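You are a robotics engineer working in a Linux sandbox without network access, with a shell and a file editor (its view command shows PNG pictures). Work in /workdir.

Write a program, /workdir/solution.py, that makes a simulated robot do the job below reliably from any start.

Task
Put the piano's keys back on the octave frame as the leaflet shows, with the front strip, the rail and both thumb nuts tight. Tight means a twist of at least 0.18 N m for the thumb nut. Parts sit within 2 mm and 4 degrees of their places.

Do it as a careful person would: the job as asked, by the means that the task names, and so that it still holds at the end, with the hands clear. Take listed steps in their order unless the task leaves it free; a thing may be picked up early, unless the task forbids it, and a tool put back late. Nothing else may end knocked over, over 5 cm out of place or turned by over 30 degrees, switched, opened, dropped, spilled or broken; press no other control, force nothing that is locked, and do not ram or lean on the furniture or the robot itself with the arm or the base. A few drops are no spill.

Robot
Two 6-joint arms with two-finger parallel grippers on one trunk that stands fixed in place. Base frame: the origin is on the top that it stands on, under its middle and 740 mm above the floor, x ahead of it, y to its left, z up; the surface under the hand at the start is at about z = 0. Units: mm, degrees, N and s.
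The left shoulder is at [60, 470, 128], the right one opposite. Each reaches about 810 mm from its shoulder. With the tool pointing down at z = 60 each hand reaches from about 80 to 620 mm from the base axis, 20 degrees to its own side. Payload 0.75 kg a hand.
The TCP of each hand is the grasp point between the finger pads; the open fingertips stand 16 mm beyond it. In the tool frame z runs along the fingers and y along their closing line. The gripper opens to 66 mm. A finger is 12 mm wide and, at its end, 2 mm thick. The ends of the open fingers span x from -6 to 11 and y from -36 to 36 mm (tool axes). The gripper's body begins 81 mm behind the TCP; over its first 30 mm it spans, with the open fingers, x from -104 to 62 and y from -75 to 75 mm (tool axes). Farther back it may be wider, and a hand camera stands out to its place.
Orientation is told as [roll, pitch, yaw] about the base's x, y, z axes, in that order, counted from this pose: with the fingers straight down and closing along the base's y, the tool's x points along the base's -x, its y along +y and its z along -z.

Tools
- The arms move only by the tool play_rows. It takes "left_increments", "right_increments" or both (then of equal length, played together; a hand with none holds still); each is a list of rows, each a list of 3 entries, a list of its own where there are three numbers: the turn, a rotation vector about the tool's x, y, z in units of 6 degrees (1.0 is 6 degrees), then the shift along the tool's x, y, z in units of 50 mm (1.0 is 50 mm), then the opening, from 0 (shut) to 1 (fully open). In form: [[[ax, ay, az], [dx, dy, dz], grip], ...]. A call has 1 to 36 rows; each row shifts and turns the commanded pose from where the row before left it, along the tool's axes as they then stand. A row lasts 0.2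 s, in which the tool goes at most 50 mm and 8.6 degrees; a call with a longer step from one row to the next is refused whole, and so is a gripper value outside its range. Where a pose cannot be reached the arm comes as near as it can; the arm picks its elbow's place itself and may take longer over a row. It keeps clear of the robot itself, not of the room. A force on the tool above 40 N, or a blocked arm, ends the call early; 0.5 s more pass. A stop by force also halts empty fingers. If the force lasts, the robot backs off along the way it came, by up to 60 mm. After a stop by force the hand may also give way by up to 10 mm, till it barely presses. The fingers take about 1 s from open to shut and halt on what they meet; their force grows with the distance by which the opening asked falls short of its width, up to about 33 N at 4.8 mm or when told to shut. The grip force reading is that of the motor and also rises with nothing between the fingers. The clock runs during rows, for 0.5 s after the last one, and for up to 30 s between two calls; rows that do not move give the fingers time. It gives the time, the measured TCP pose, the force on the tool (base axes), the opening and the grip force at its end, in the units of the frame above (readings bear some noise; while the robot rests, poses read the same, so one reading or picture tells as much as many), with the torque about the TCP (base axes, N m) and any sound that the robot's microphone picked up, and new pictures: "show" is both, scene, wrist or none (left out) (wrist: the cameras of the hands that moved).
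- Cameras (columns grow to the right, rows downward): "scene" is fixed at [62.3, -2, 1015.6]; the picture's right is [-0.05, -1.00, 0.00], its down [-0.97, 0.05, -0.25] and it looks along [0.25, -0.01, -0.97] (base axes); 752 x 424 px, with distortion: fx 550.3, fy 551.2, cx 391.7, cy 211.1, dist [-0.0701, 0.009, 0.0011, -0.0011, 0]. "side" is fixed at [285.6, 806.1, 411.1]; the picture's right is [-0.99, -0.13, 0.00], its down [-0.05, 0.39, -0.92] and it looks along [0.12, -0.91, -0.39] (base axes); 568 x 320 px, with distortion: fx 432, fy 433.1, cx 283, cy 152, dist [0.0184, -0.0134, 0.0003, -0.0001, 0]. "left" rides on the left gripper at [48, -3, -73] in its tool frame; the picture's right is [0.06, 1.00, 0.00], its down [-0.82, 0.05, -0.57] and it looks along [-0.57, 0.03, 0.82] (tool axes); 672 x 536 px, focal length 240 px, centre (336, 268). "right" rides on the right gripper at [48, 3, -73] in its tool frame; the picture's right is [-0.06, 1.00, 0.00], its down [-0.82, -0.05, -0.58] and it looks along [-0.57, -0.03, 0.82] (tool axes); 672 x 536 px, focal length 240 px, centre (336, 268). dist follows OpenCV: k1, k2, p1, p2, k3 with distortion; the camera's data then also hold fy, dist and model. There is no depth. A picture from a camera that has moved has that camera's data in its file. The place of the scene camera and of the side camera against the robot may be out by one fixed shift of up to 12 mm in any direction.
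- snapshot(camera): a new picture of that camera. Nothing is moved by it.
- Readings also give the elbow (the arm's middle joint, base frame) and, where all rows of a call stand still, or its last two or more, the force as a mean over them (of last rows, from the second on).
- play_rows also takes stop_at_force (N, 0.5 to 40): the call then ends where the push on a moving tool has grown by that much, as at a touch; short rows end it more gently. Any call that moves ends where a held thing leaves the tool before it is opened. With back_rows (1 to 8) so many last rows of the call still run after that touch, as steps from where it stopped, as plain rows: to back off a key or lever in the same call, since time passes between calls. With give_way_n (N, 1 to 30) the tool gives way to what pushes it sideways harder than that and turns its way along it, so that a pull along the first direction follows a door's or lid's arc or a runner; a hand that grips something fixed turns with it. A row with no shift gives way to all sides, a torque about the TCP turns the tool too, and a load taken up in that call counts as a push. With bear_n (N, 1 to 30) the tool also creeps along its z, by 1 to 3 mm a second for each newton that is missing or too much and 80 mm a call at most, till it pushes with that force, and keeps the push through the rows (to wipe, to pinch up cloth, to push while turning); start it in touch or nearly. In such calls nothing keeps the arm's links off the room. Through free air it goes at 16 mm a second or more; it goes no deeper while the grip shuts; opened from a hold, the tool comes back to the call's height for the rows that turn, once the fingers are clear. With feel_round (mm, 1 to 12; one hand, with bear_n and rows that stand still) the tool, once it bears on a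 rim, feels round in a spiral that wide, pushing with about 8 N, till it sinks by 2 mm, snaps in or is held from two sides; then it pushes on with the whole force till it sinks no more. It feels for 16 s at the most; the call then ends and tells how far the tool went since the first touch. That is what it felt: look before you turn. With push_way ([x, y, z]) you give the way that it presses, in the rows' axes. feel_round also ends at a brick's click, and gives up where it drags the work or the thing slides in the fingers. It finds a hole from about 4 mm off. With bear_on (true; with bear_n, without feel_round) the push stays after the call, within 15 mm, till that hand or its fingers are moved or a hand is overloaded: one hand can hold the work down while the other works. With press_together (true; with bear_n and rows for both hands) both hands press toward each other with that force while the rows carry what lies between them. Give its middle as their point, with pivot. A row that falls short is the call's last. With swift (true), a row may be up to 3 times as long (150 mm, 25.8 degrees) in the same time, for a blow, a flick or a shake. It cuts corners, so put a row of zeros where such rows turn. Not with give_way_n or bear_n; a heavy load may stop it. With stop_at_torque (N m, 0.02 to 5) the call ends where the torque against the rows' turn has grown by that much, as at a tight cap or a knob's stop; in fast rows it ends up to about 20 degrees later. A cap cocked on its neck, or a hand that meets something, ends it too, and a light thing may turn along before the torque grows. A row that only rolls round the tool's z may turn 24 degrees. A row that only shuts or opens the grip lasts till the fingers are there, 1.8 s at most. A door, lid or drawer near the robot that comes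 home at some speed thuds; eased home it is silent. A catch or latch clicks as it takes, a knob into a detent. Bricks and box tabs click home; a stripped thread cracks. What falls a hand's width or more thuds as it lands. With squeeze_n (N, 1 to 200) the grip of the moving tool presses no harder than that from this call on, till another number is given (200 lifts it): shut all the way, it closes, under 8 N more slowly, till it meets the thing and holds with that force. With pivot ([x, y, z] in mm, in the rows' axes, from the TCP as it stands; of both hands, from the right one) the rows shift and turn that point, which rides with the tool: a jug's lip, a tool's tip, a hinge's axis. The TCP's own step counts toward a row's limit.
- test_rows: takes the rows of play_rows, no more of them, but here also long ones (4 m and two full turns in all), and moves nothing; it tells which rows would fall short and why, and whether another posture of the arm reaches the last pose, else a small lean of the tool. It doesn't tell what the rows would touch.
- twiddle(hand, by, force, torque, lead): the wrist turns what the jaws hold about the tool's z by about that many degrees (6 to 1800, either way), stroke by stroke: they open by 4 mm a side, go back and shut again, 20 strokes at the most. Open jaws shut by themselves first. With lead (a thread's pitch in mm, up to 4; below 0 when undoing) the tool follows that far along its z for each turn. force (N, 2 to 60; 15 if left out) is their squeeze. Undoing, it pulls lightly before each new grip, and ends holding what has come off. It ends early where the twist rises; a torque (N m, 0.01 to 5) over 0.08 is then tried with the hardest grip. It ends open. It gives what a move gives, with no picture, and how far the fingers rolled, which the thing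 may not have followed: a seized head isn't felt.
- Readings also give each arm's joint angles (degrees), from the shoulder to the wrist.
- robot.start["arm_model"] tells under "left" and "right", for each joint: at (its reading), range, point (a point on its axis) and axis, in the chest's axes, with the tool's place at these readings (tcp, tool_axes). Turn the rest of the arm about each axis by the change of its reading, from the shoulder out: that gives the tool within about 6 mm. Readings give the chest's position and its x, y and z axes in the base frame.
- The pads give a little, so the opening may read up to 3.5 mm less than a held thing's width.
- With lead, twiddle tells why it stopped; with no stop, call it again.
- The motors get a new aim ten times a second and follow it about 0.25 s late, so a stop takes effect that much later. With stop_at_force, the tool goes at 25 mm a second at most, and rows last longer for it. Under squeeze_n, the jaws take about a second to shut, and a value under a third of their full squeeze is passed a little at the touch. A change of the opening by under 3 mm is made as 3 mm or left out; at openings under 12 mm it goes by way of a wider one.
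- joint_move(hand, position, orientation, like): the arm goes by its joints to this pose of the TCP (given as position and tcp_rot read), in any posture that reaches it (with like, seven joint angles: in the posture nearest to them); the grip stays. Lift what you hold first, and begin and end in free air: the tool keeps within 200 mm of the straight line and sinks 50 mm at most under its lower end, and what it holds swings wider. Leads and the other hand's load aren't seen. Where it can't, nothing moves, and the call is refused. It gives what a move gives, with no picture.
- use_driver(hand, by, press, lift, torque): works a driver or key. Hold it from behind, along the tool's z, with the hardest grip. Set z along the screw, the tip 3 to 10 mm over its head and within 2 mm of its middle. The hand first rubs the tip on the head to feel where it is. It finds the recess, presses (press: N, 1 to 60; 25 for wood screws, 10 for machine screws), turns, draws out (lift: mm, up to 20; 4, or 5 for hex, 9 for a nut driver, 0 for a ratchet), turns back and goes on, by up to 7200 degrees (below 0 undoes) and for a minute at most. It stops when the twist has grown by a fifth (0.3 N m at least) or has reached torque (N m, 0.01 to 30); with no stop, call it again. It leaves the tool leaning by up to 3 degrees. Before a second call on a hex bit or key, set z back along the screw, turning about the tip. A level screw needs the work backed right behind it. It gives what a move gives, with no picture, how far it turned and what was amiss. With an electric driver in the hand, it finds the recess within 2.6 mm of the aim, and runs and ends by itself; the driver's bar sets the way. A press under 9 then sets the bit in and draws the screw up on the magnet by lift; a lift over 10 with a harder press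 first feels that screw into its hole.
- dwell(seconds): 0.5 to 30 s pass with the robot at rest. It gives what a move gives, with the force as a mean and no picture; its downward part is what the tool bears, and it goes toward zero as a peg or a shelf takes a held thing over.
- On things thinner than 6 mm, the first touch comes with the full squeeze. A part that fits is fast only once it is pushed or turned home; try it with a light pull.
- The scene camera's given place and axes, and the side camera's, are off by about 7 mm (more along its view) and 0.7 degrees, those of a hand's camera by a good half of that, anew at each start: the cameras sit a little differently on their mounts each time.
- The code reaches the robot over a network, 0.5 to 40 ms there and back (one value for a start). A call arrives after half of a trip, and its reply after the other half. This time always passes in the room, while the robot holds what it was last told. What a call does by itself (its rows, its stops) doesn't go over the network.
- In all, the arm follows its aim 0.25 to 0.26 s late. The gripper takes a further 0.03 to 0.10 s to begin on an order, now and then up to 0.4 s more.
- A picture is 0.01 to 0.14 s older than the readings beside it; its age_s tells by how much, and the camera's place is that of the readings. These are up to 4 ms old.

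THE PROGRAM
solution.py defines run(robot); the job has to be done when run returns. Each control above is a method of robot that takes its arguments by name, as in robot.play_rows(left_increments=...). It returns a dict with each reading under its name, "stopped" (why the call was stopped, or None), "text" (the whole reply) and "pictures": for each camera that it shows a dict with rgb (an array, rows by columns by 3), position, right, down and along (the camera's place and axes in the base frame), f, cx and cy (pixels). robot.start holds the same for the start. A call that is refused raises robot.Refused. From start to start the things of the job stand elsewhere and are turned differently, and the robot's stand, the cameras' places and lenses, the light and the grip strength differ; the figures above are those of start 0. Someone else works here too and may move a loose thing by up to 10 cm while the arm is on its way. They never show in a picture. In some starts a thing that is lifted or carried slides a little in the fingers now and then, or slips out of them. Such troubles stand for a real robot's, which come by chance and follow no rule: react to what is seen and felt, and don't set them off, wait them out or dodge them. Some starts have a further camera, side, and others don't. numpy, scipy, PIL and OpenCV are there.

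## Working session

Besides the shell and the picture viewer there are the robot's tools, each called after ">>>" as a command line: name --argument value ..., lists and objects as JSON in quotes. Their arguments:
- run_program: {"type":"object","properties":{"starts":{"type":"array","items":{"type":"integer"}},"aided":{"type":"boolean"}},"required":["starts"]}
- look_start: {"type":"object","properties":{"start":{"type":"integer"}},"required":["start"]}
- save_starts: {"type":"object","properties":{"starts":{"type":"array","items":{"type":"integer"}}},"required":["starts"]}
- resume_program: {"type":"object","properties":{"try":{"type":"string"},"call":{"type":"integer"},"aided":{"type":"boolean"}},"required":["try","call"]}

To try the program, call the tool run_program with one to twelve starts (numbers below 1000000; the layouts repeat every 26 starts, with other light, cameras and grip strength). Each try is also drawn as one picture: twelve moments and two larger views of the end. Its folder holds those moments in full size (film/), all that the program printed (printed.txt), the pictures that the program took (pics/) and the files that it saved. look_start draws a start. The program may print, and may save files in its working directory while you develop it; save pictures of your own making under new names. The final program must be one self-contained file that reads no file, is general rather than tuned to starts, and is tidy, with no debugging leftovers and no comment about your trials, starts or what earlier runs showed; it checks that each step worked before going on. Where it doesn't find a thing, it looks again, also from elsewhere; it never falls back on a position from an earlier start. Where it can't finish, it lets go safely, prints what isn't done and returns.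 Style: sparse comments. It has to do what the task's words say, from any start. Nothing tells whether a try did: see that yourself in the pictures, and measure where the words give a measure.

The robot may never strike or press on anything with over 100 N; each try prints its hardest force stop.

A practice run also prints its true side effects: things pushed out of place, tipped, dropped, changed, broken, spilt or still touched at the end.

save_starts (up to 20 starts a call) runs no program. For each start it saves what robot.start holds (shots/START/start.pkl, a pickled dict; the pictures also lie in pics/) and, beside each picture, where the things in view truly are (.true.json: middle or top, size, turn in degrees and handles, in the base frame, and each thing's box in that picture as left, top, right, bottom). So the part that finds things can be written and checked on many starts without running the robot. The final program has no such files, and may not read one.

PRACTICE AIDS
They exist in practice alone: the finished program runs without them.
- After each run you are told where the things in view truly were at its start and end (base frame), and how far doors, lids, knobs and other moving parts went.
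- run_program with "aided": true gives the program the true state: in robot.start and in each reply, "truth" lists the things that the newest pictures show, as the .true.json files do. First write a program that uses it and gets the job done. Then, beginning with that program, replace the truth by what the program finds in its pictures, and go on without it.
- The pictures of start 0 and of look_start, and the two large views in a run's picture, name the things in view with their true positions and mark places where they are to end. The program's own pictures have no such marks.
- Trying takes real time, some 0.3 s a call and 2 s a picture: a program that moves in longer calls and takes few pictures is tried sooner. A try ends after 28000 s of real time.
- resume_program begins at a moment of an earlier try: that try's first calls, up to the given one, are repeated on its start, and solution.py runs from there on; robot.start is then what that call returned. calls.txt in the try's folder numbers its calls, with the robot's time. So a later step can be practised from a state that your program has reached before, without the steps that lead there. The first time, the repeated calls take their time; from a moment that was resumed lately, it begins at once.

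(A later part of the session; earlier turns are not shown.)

View /workdir/tmp/m0.jpg

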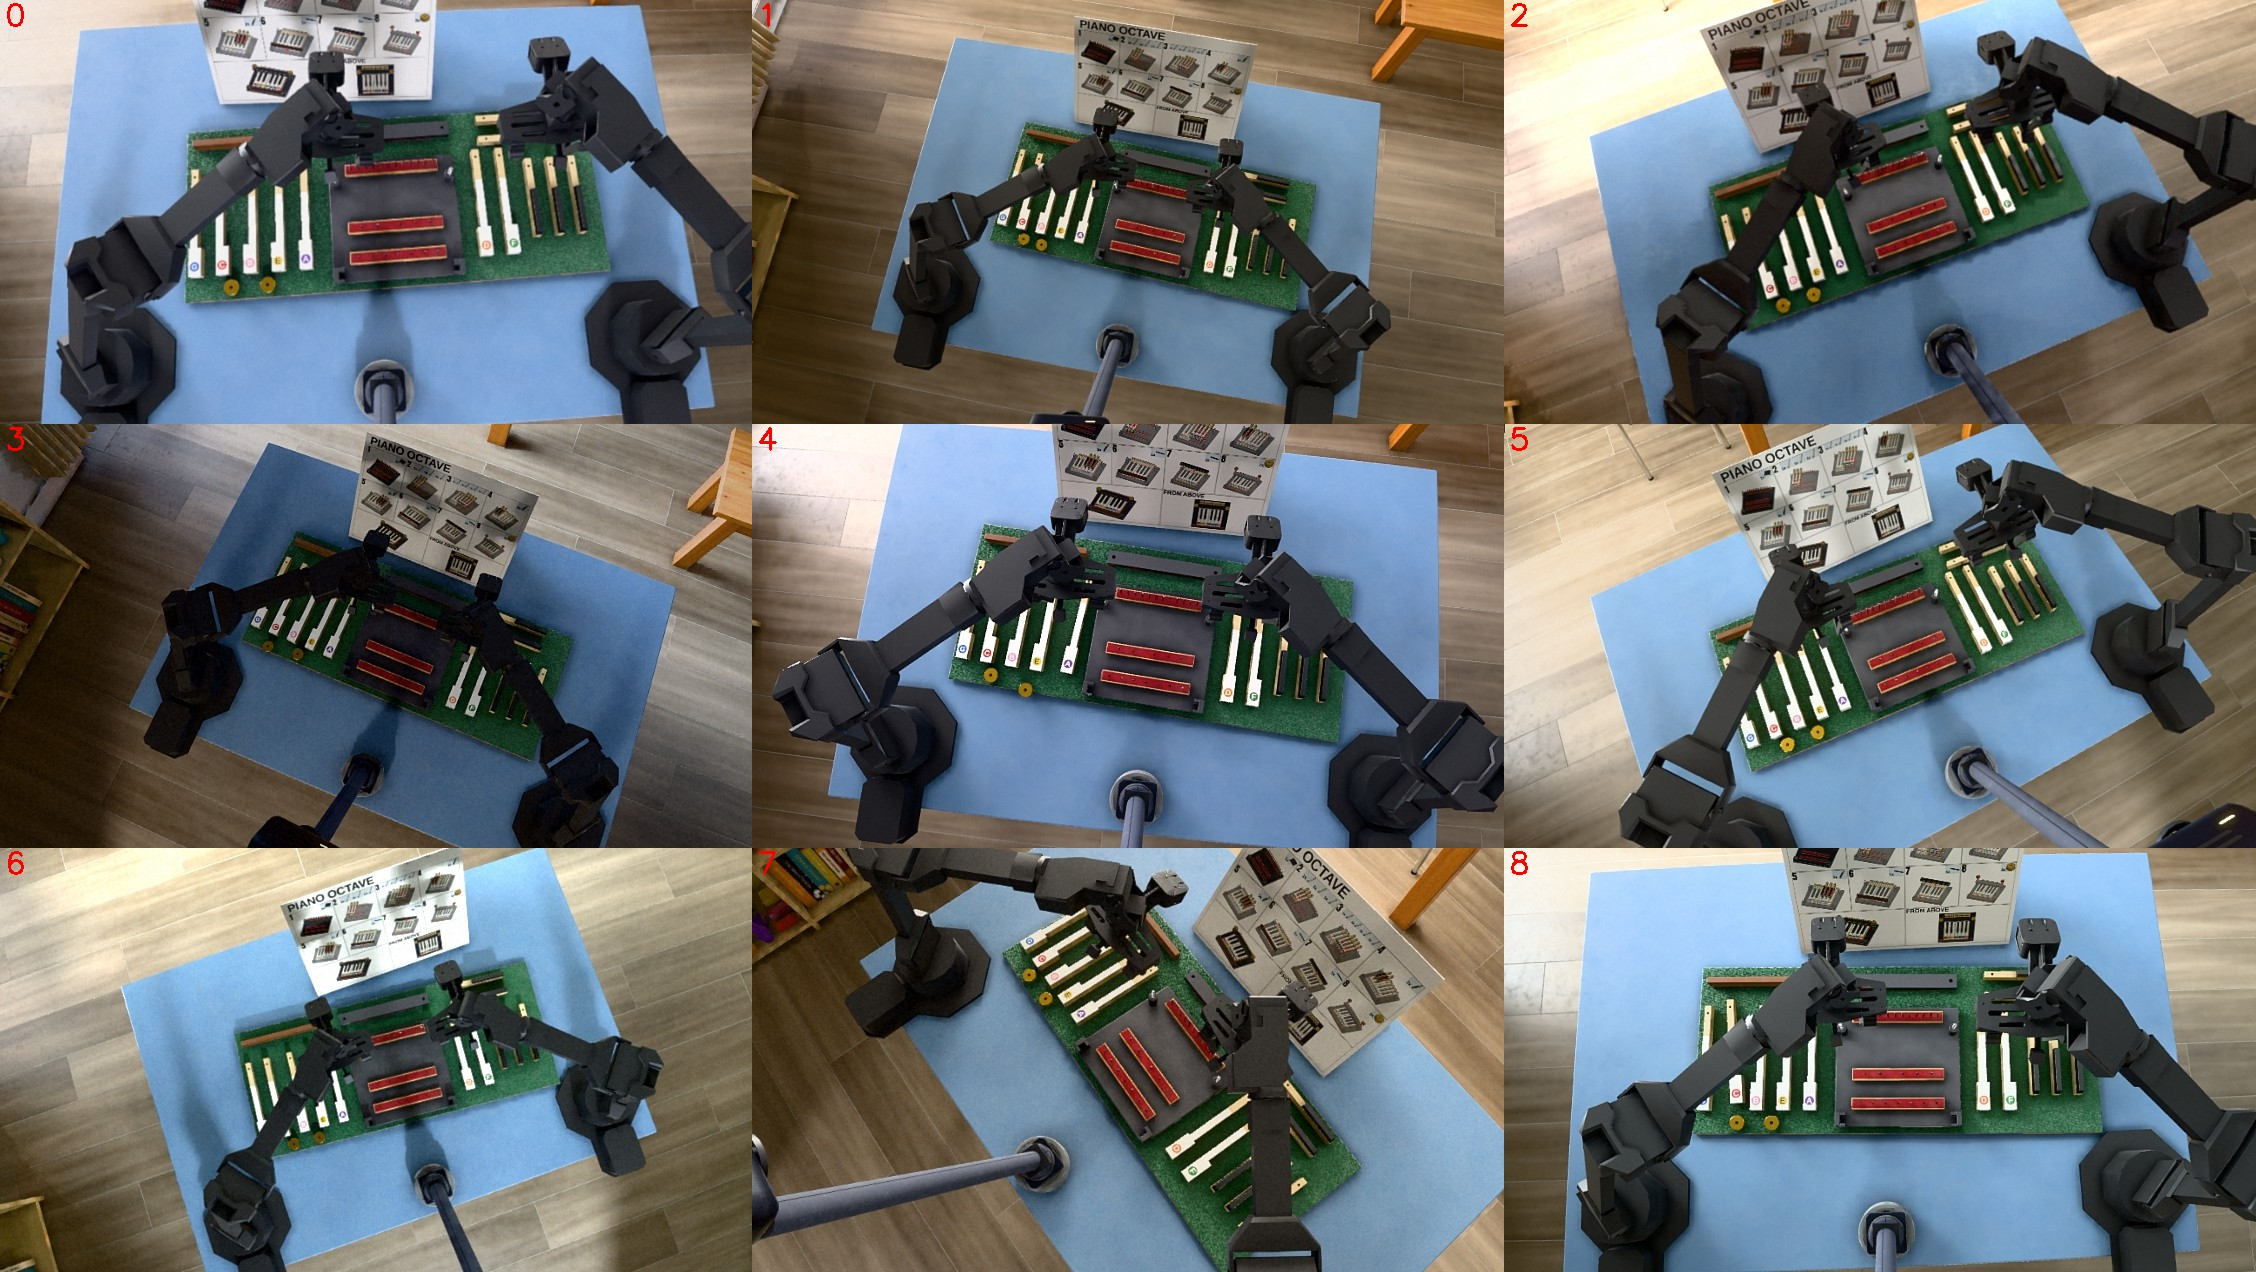

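View /workdir/tmp/a.png

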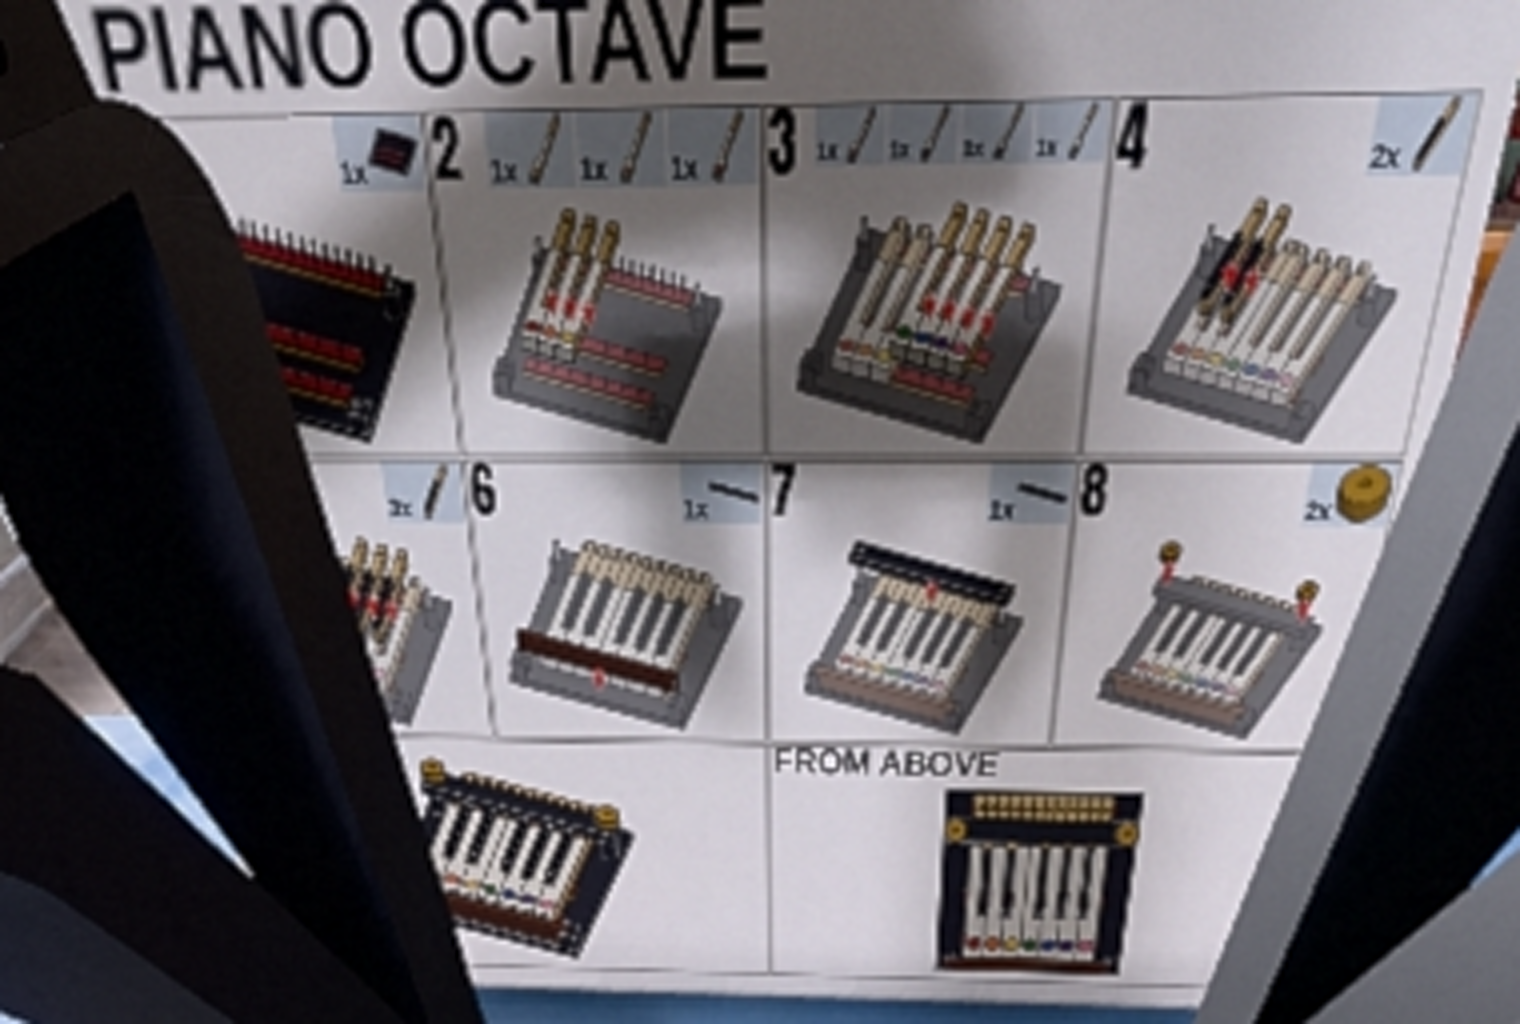

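View /workdir/tmp/m9.jpg

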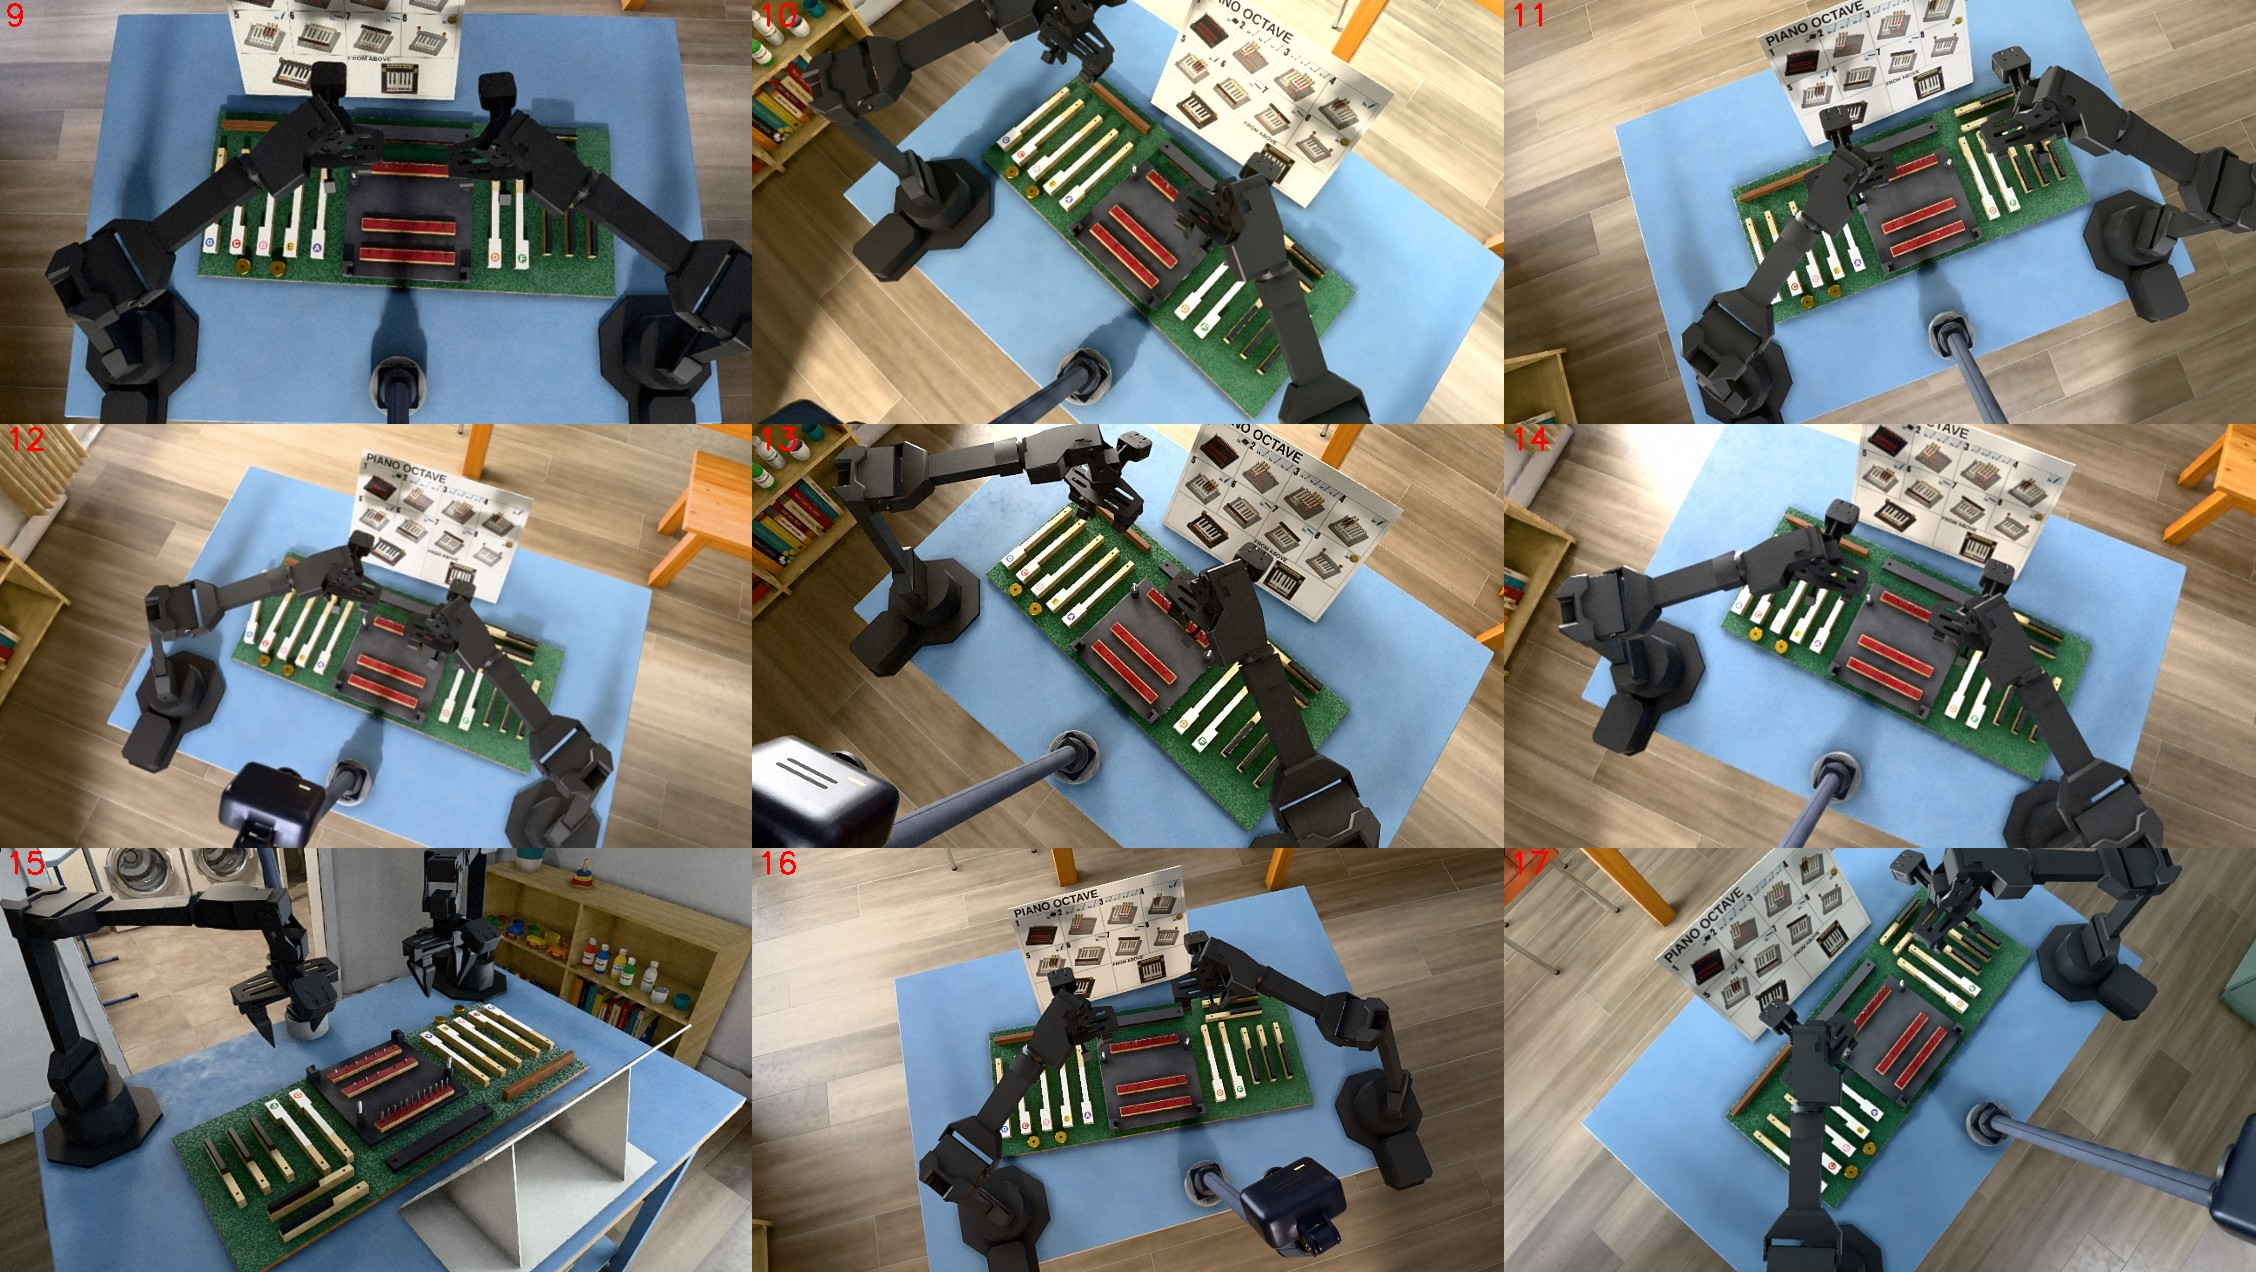

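View /workdir/tmp/m18.jpg

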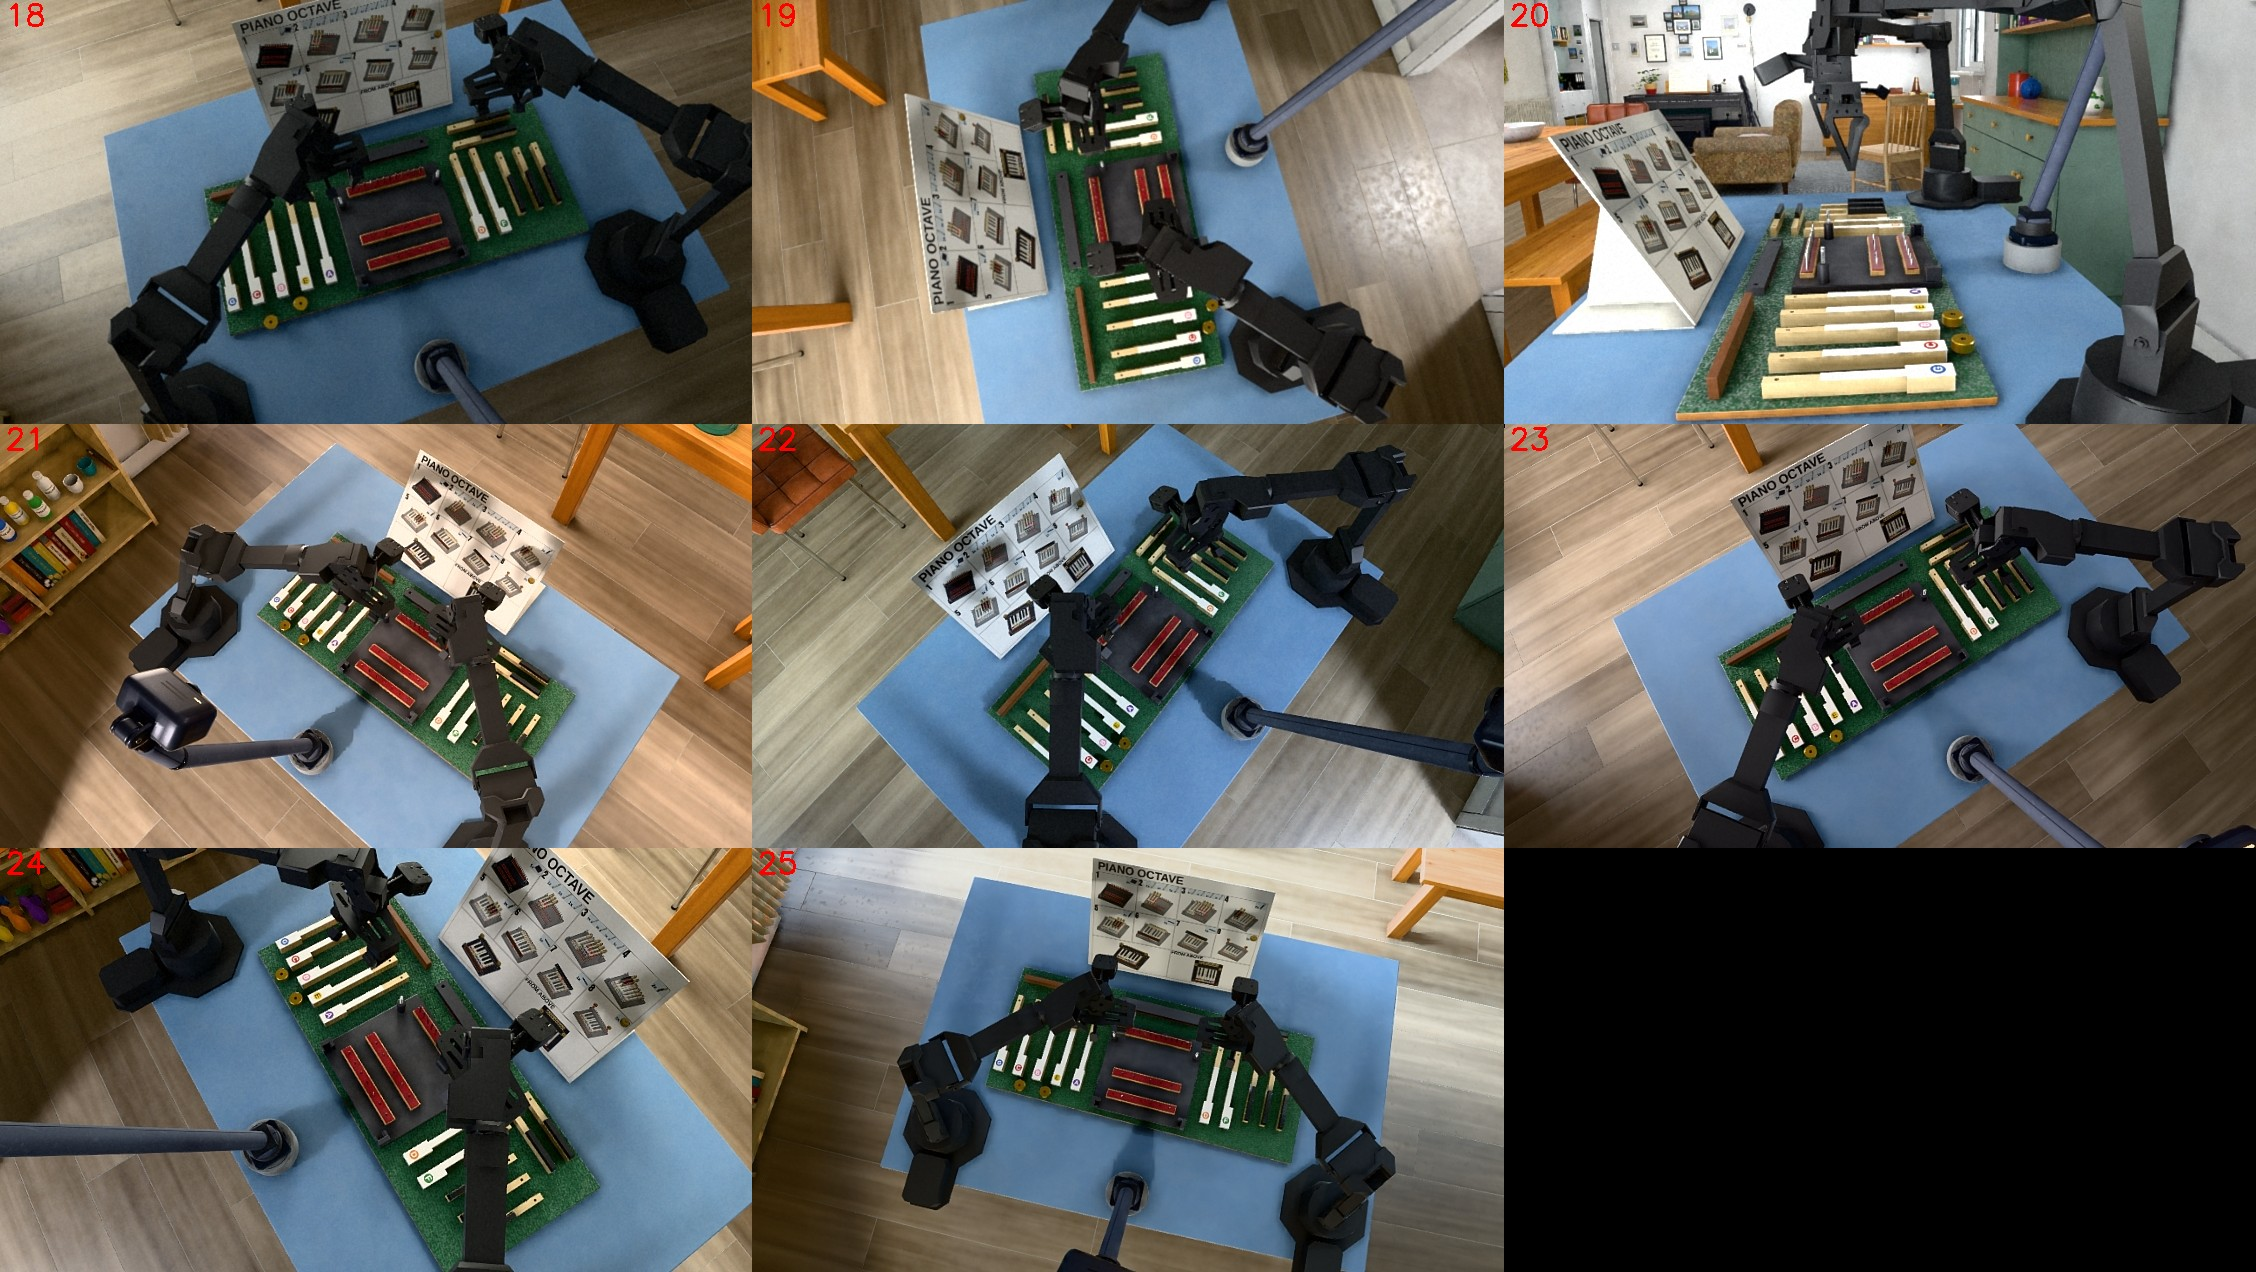

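```bash
cd /workdir; cat > solution.py <<'E'
import numpy as np, pickle, os, time
from scipy.spatial.transform import Rotation as Rot
R0=np.diag([-1.,1,-1])
def rpy(r): return Rot.from_euler('xyz',r,degrees=True).as_matrix()@R0
def to_rpy(R): return Rot.from_matrix(R@R0).as_euler('xyz',degrees=True)
LOG=[]
class Arm:
    def __init__(s,robot,side):
        s.r=robot;s.side=side;s.last=robot.start
        s.p=np.array(robot.start[side+'_position']);s.R=rpy(robot.start[side+'_tcp_rot']);s.g=1.0
    def go(s,p,R,step=25,still=1,**kw):
        p=np.array(p,float)
        rv=Rot.from_matrix(s.R.T@R).as_rotvec()
        n=max(1,int(np.ceil(max(np.linalg.norm(p-s.p)/step,np.degrees(np.linalg.norm(rv))/7))))
        rows=[];Rc=s.R.copy();dR=Rot.from_rotvec(rv/n).as_matrix()
        for i in range(n):
            rows.append([list(np.degrees(rv/n)/6),list(Rc.T@(p-s.p)/n/50),s.g]);Rc=Rc@dR
        rows+=[[[0,0,0],[0,0,0],s.g]]*still
        o=s.r.play_rows(**{s.side+'_increments':rows},**kw)
        s.p=p;s.R=R;s.last=o
        print(s.side,'cmd',p.round(1),to_rpy(R).round(1),'got',o[s.side+'_position'],o[s.side+'_tcp_rot'],'F',o[s.side+'_force'],o['stopped'],o['t'])
        return o
    def snap(s,tag):
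        o=s.r.snapshot(camera=s.side); LOG.append((tag,s.side,o)); return o
def run(robot):
    print(os.getcwd(),os.listdir('.'),[m for m in dir(robot) if not m.startswith('_')])
    L=Arm(robot,'left');R=Arm(robot,'right')
    print(robot.start.get('truth'))
    o=R.go([300,-330,230],rpy([0,0,0]));print(o['text'])
    o=R.snap('r0');print(o['text'],o.keys())
    L.go([300,-34,230],rpy([0,0,0]));L.snap('a')
    L.go([220,-34,200],rpy([0,0,0]));L.snap('b')
    L.go([220,-34,120],rpy([0,0,0]));L.snap('c')
    L.go([300,-34,120],rpy([0,0,0]));L.snap('d')
    L.go([380,-34,120],rpy([0,0,0]));L.snap('e')
    L.go([380,30,120],rpy([0,0,0]));L.snap('f')
    L.go([220,40,120],rpy([0,0,0]));L.snap('g')
    L.go([300,-34,130],rpy([0,0,-90]));L.snap('h')
    L.go([300,60,130],rpy([0,0,-90]));L.snap('i')
    L.go([300,230,120],rpy([0,0,0]));L.snap('j')
    L.go([220,230,120],rpy([0,0,0]));L.snap('k')
    L.go([420,230,120],rpy([0,0,0]));L.snap('l')
    for k in range(6):
        L.go(L.p+[0,1,0],L.R)
    for k in range(6):
        L.go(L.p+[0,-1,0],L.R)
    for k in range(6):
        L.go(L.p+[0,0,-1],L.R)
    for k in range(6):
        L.go(L.p+[0,0,1],L.R)
    R.go([280,-290,120],rpy([0,0,0]));R.snap('m')
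    R.go([420,-290,120],rpy([0,0,0]));R.snap('n')
    pickle.dump(LOG,open('log.pkl','wb'))
E
```

```text
(no output)
```

>>> run_program --starts '[0]' --aided true

```text
start 0: the program ran to its end; ended at 51 s after 54 calls; force stops 0; side effects: none; picture: runs/004_start0/film.png
truly, at the start (base frame, mm): octave frame middle [302.0, -34.0, 48.0], turned -89.0 degrees; red-dot key middle [312.0, 281.0, 22.0], turned -89.0 degrees; black piano key middle [327.0, -292.0, 28.0], turned -89.0 degrees; orange-dot key middle [324.0, -194.0, 22.0], turned -89.0 degrees; black piano key middle [328.0, -334.0, 28.0], turned -89.0 degrees; yellow-dot key middle [315.0, 181.0, 22.0], turned -89.0 degrees; green-dot key middle [325.0, -244.0, 22.0], turned -89.0 degrees; black piano key middle [329.0, -376.0, 28.0], turned -89.0 degrees; blue-dot key middle [311.0, 331.0, 22.0], turned -89.0 degrees; black piano key middle [446.0, -275.0, 28.0], turned 1.0 degrees; purple-dot key middle [316.0, 131.0, 22.0], turned -89.0 degrees; black piano key middle [488.0, -274.0, 28.0], turned 1.0 degrees; pink-dot key middle [314.0, 231.0, 22.0], turned -89.0 degrees; front strip middle [464.0, 234.0, 25.0], turned -89.0 degrees; key rail middle [470.0, -30.0, 19.0], turned -89.0 degrees; thumb nut middle [188.0, 263.0, 21.0], turned -89.0 degrees
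truly, at the end (base frame, mm): octave frame middle [302.0, -34.0, 48.0], turned -89.0 degrees; red-dot key middle [312.0, 281.0, 22.0], turned -89.0 degrees; black piano key middle [327.0, -292.0, 28.0], turned -89.0 degrees; orange-dot key middle [324.0, -194.0, 22.0], turned -89.0 degrees; black piano key middle [328.0, -334.0, 28.0], turned -89.0 degrees; yellow-dot key middle [315.0, 181.0, 22.0], turned -89.0 degrees; green-dot key middle [325.0, -244.0, 22.0], turned -89.0 degrees; black piano key middle [329.0, -376.0, 28.0], turned -89.0 degrees; blue-dot key middle [311.0, 331.0, 22.0], turned -89.0 degrees; black piano key middle [446.0, -275.0, 28.0], turned 1.0 degrees; purple-dot key middle [316.0, 131.0, 22.0], turned -89.0 degrees; black piano key middle [488.0, -274.0, 28.0], turned 1.0 degrees; pink-dot key middle [314.0, 231.0, 22.0], turned -89.0 degrees; front strip middle [464.0, 234.0, 25.0], turned -89.0 degrees; key rail middle [470.0, -30.0, 19.0], turned -89.0 degrees; thumb nut middle [188.0, 263.0, 21.0], turned -89.0 degrees
 281.9, 118.0] [-0.2, 0.7, -0.2] F [-2.6, 1.1, 0.2] None 28.5
left cmd [420. 235. 120.] [0. 0. 0.] got [438.6, 282.0, 118.0] [-0.2, 0.7, -0.2] F [-0.6, -0.3, -0.5] None 29.5
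left cmd [420. 236. 120.] [0. 0. 0.] got [439.4, 283.9, 117.9] [-0.2, 0.7, -0.2] F [0.2, -0.6, 0.7] None 30.4
left cmd [420. 235. 120.] [0. 0. 0.] got [439.5, 283.9, 117.9] [-0.2, 0.6, -0.2] F [-2.1, 0.1, 1.2] None 31.3
left cmd [420. 234. 120.] [0. 0. 0.] got [439.6, 283.9, 117.9] [-0.2, 0.6, -0.2] F [-2.4, 0.9, -0.1] None 32.3
left cmd [420. 233. 120.] [0. 0. 0.] got [439.7, 283.8, 117.9] [-0.2, 0.6, -0.2] F [-3.5, 1.9, -0.4] None 33.2
left cmd [420. 232. 120.] [0. 0. 0.] got [439.7, 283.8, 118.1] [-0.2, 0.7, -0.2] F [-5.4, 3.0, -0.7] None 34.1
left cmd [420. 231. 120.] [0. 0. 0.] got [439.8, 283.7, 117.6] [-0.2, 0.7, -0.2] F [-5.1, 3.7, -1.2] None 35.1
left cmd [420. 230. 120.] [0. 0. 0.] got [440.4, 283.2, 117.9] [-0.2, 0.6, -0.1] F [-5.7, 4.1, -0.5] None 36.0
left cmd [420. 230. 119.] [0. 0. 0.] got [440.6, 282.4, 117.8] [-0.2, 0.6, -0.1] F [-3.2, 2.2, -0.1] None 36.9
left cmd [420. 230. 118.] [0. 0. 0.] got [440.7, 282.3, 117.8] [-0.3, 0.6, -0.1] F [-3.4, 2.2, 0.3] None 37.9
left cmd [420. 230. 117.] [0. 0. 0.] got [441.4, 282.1, 117.4] [-0.3, 0.5, -0.1] F [-3.4, 2.3, 0.9] None 38.8
left cmd [420. 230. 116.] [0. 0. 0.] got [442.0, 281.4, 117.0] [-0.4, 0.3, -0.1] F [0.4, 0.8, 2.0] None 39.7
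left cmd [420. 230. 115.] [0. 0. 0.] got [441.9, 281.4, 116.8] [-0.4, 0.3, -0.1] F [-0.9, 1.1, 1.3] None 40.6
left cmd [420. 230. 114.] [0. 0. 0.] got [442.6, 280.6, 115.9] [-0.5, 0.1, -0.1] F [-0.5, 0.1, 1.3] None 41.6
left cmd [420. 230. 115.] [0. 0. 0.] got [442.5, 280.6, 115.7] [-0.5, 0.2, -0.1] F [1.5, -1.2, 1.1] None 42.5
left cmd [420. 230. 116.] [0. 0. 0.] got [441.8, 280.9, 115.8] [-0.4, 0.3, -0.1] F [-0.1, 0.8, 0.5] None 43.4
left cmd [420. 230. 117.] [0. 0. 0.] got [441.4, 281.0, 115.7] [-0.3, 0.4, -0.1] F [0.1, -0.1, 0.1] None 44.4
left cmd [420. 230. 118.] [0. 0. 0.] got [440.7, 281.0, 115.3] [-0.2, 0.6, -0.1] F [-0.9, 2.2, 0.8] None 45.3
left cmd [420. 230. 119.] [0. 0. 0.] got [440.2, 281.2, 115.4] [-0.2, 0.8, -0.2] F [-3.8, 2.3, -1.7] None 46.2
left cmd [420. 230. 120.] [0. 0. 0.] got [439.9, 281.5, 115.6] [-0.1, 0.9, -0.2] F [-2.5, 1.7, -1.3] None 47.2
right cmd [ 280. -290.  120.] [0. 0. 0.] got [282.9, -291.1, 123.2] [0.5, -0.3, 0.0] F [0.7, -0.2, 3.2] None 48.9
right cmd [ 420. -290.  120.] [0. 0. 0.] got [415.6, -289.4, 119.4] [0.0, 0.1, 0.0] F [-5.8, -3.0, -1.5] None 50.9
```

```bash
cd /workdir; ls runs/004_start0 runs/004_start0/pics | head -60; cut -c1-700 runs/004_start0/printed.txt | head -70; cat runs/004_start0/calls.txt | head -12 | cut -c1-200
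```

```text
runs/004_start0:
calls.txt
film
film.png
log.pkl
pics
printed.txt
solution.py

runs/004_start0/pics:
000_left.json
000_left.png
000_right.json
000_right.png
000_scene.json
000_scene.png
000_side.json
000_side.png
002_right.json
002_right.png
004_left.json
004_left.png
006_left.json
006_left.png
009_left.json
009_left.png
011_left.json
011_left.png
013_left.json
013_left.png
015_left.json
015_left.png
018_left.json
018_left.png
020_left.json
020_left.png
022_left.json
022_left.png
025_left.json
025_left.png
027_left.json
027_left.png
029_left.json
029_left.png
060_right.json
060_right.png
062_right.json
062_right.png
/workdir/runs/004_start0 ['.link', 'solution.py', 'printed.txt', 'pics'] ['Refused', 'start']
[{'name': 'octave frame', 'centre': [302.0, -34.0, 48.0], 'size': [236.0, 228.0, 71.0], 'yaw': -89.0, 'tilt': 0, 'foot_top_z': [12.0, 83.0]}, {'name': 'red-dot key', 'centre': [312.0, 281.0, 22.0], 'size': [22.0, 200.0, 20.0], 'yaw': -89.0, 'tilt': 0, 'foot_top_z': [12.0, 32.0]}, {'name': 'black piano key', 'centre': [327.0, -292.0, 28.0], 'size': [12.0, 148.0, 32.0], 'yaw': -89.0, 'tilt': 0, 'foot_top_z': [12.0, 44.0]}, {'name': 'orange-dot key', 'centre': [324.0, -194.0, 22.0], 'size': [22.0, 200.0, 20.0], 'yaw': -89.0, 'tilt': 0, 'foot_top_z': [12.0, 32.0]}, {'name': 'black piano key', 'centre': [328.0, -334.0, 28.0], 'size': [12.0, 148.0, 32.0], 'yaw': -89.0, 'tilt': 0, 'foot_top_z': [12
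right cmd [ 300. -330.  230.] [0. 0. 0.] got [301.3, -328.5, 228.7] [-0.1, 0.3, 0.0] F [4.2, 3.9, 3.2] None 1.6
t: 1.6
left_position: [346.8, 63.5, 224.5]
left_tcp_rot: [1.3, 0.8, -0.4]
left_force: [-3.6, 5.5, -3.8]
left_torque: [-0.09, 0.01, 0.0]
left_finger_gap: 66.0
left_gripper_force: 0.1
left_joint angles: [54.8, 32.8, 0.0, 42.5, 0.0, 106.2, 54.4]
left_elbow: [182.1, 296.1, 348.0]
right_position: [301.3, -328.5, 228.7]
right_tcp_rot: [-0.1, 0.3, 0.0]
right_force: [4.2, 3.9, 3.2]
right_torque: [-0.08, 0.05, -0.09]
right_finger_gap: 66.0
right_gripper_force: 0.0
right_joint angles: [30.3, -14.8, 0.0, 105.7, 0.1, 89.4, 30.3]
right_elbow: [43.0, -480.1, 433.0]
right joints allow a turn about the tool's z of: [140.0, -200.0]
chest position: [0.0, -0.1, 128.1]
chest axes: [[1.0, 0.0, 0.0], [0.0, 1.0, 0.0], [0.0, 0.0, 1.0]]
taken dict_keys(['stopped', 'text', 'taken', 'truth', 'pictures'])
left cmd [300. -34. 230.] [0. 0. 0.] got [321.9, 17.1, 229.6] [0.5, 0.3, -0.3] F [-0.8, 2.6, 0.1] None 2.7
left cmd [220. -34. 200.] [0. 0. 0.] got [245.3, 16.4, 190.3] [1.6, 0.6, -0.2] F [4.0, -10.7, 2.5] None 4.3
left cmd [220. -34. 120.] [0. 0. 0.] got [245.1, 17.5, 115.5] [0.7, 0.3, -0.2] F [1.9, -4.1, 1.5] None 5.9
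left cmd [300. -34. 120.] [0. 0. 0.] got [321.5, 16.5, 118.6] [0.6, 0.3, 0.0] F [-5.1, 9.3, -1.0] None 7.5
left cmd [380. -34. 120.] [0. 0. 0.] got [400.1, 16.0, 117.4] [0.6, 0.5, 0.0] F [-7.5, 10.0, -1.8] None 9.0
left cmd [380.  30. 120.] [0. 0. 0.] got [402.1, 78.1, 107.8] [1.2, 1.1, -0.1] F [7.3, -9.3, 0.9] None 10.4
left cmd [220.  40. 120.] [0. 0. 0.] got [243.6, 89.9, 111.6] [1.1, 0.5, -0.3] F [3.5, -7.2, 0.2] None 12.6
left cmd [300. -34. 130.] [  0.   0. -90.] got [320.1, 16.9, 128.0] [-0.2, 0.6, -89.9] F [-5.2, 7.6, -2.1] None 15.9
left cmd [300.  60. 130.] [  0.   0. -90.] got [322.7, 109.3, 122.7] [-0.6, 1.0, -90.0] F [4.8, -7.4, 0.3] None 17.5
left cmd [300. 230. 120.] [0. 0. 0.] got [321.0, 278.1, 116.9] [0.1, 0.7, -0.8] F [5.0, -3.8, -0.3] None 20.9
left cmd [220. 230. 120.] [0. 0. 0.] got [244.4, 280.3, 119.9] [-0.2, 0.2, -0.1] F [4.4, -2.9, -0.3] None 22.4
left cmd [420. 230. 120.] [0. 0. 0.] got [436.5, 279.3, 117.9] [-0.2, 0.7, -0.1] F [-7.0, 3.2, -0.6] None 24.8
left cmd [420. 231. 120.] [0. 0. 0.] got [436.7, 279.2, 118.1] [-0.2, 0.7, -0.2] F [-4.2, 2.6, -2.0] None 25.8
left cmd [420. 232. 120.] [0. 0. 0.] got [437.2, 279.7, 118.0] [-0.2, 0.7, -0.2] F [-6.0, 1.6, -0.6] None 26.7
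left cmd [420. 233. 120.] [0. 0. 0.] got [438.2, 281.3, 117.9] [-0.2, 0.7, -0.2] F [-3.6, 1.0, -0.9] None 27.6
left cmd [420. 234. 120.] [0. 0. 0.] got [438.4, 281.9, 118.0] [-0.2, 0.7, -0.2] F [-2.6, 1.1, 0.2] None 28.5
left cmd [420. 235. 120.] [0. 0. 0.] got [438.6, 282.0, 118.0] [-0.2, 0.7, -0.2] F [-0.6, -0.3, -0.5] None 29.5
left cmd [420. 236. 120.] [0. 0. 0.] got [439.4, 283.9, 117.9] [-0.2, 0.7, -0.2] F [0.2, -0.6, 0.7] None 30.4
left cmd [420. 235. 120.] [0. 0. 0.] got [439.5, 283.9, 117.9] [-0.2, 0.6, -0.2] F [-2.1, 0.1, 1.2] None 31.3
left cmd [420. 234. 120.] [0. 0. 0.] got [439.6, 283.9, 117.9] [-0.2, 0.6, -0.2] F [-2.4, 0.9, -0.1] None 32.3
left cmd [420. 233. 120.] [0. 0. 0.] got [439.7, 283.8, 117.9] [-0.2, 0.6, -0.2] F [-3.5, 1.9, -0.4] None 33.2
left cmd [420. 232. 120.] [0. 0. 0.] got [439.7, 283.8, 118.1] [-0.2, 0.7, -0.2] F [-5.4, 3.0, -0.7] None 34.1
left cmd [420. 231. 120.] [0. 0. 0.] got [439.8, 283.7, 117.6] [-0.2, 0.7, -0.2] F [-5.1, 3.7, -1.2] None 35.1
left cmd [420. 230. 120.] [0. 0. 0.] got [440.4, 283.2, 117.9] [-0.2, 0.6, -0.1] F [-5.7, 4.1, -0.5] None 36.0
left cmd [420. 230. 119.] [0. 0. 0.] got [440.6, 282.4, 117.8] [-0.2, 0.6, -0.1] F [-3.2, 2.2, -0.1] None 36.9
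left cmd [420. 230. 118.] [0. 0. 0.] got [440.7, 282.3, 117.8] [-0.3, 0.6, -0.1] F [-3.4, 2.2, 0.3] None 37.9
left cmd [420. 230. 117.] [0. 0. 0.] got [441.4, 282.1, 117.4] [-0.3, 0.5, -0.1] F [-3.4, 2.3, 0.9] None 38.8
left cmd [420. 230. 116.] [0. 0. 0.] got [442.0, 281.4, 117.0] [-0.4, 0.3, -0.1] F [0.4, 0.8, 2.0] None 39.7
left cmd [420. 230. 115.] [0. 0. 0.] got [441.9, 281.4, 116.8] [-0.4, 0.3, -0.1] F [-0.9, 1.1, 1.3] None 40.6
left cmd [420. 230. 114.] [0. 0. 0.] got [442.6, 280.6, 115.9] [-0.5, 0.1, -0.1] F [-0.5, 0.1, 1.3] None 41.6
left cmd [420. 230. 115.] [0. 0. 0.] got [442.5, 280.6, 115.7] [-0.5, 0.2, -0.1] F [1.5, -1.2, 1.1] None 42.5
left cmd [420. 230. 116.] [0. 0. 0.] got [441.8, 280.9, 115.8] [-0.4, 0.3, -0.1] F [-0.1, 0.8, 0.5] None 43.4
left cmd [420. 230. 117.] [0. 0. 0.] got [441.4, 281.0, 115.7] [-0.3, 0.4, -0.1] F [0.1, -0.1, 0.1] None 44.4
left cmd [420. 230. 118.] [0. 0. 0.] got [440.7, 281.0, 115.3] [-0.2, 0.6, -0.1] F [-0.9, 2.2, 0.8] None 45.3
left cmd [420. 230. 119.] [0. 0. 0.] got [440.2, 281.2, 115.4] [-0.2, 0.8, -0.2] F [-3.8, 2.3, -1.7] None 46.2
left cmd [420. 230. 120.] [0. 0. 0.] got [439.9, 281.5, 115.6] [-0.1, 0.9, -0.2] F [-2.5, 1.7, -1.3] None 47.2
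right cmd [ 280. -290.  120.] [0. 0. 0.] got [282.9, -291.1, 123.2] [0.5, -0.3, 0.0] F [0.7, -0.2, 3.2] None 48.9
right cmd [ 420. -290.  120.] [0. 0. 0.] got [415.6, -289.4, 119.4] [0.0, 0.1, 0.0] F [-5.8, -3.0, -1.5] None 50.9
1 1.6 s play_rows
2 1.6 s snapshot
3 2.7 s play_rows
4 2.8 s snapshot
5 4.3 s play_rows
6 4.3 s snapshot
7 5.9 s play_rows
8 5.9 s snapshot
9 7.5 s play_rows
10 7.5 s snapshot
11 9.0 s play_rows
12 9.1 s snapshot
```

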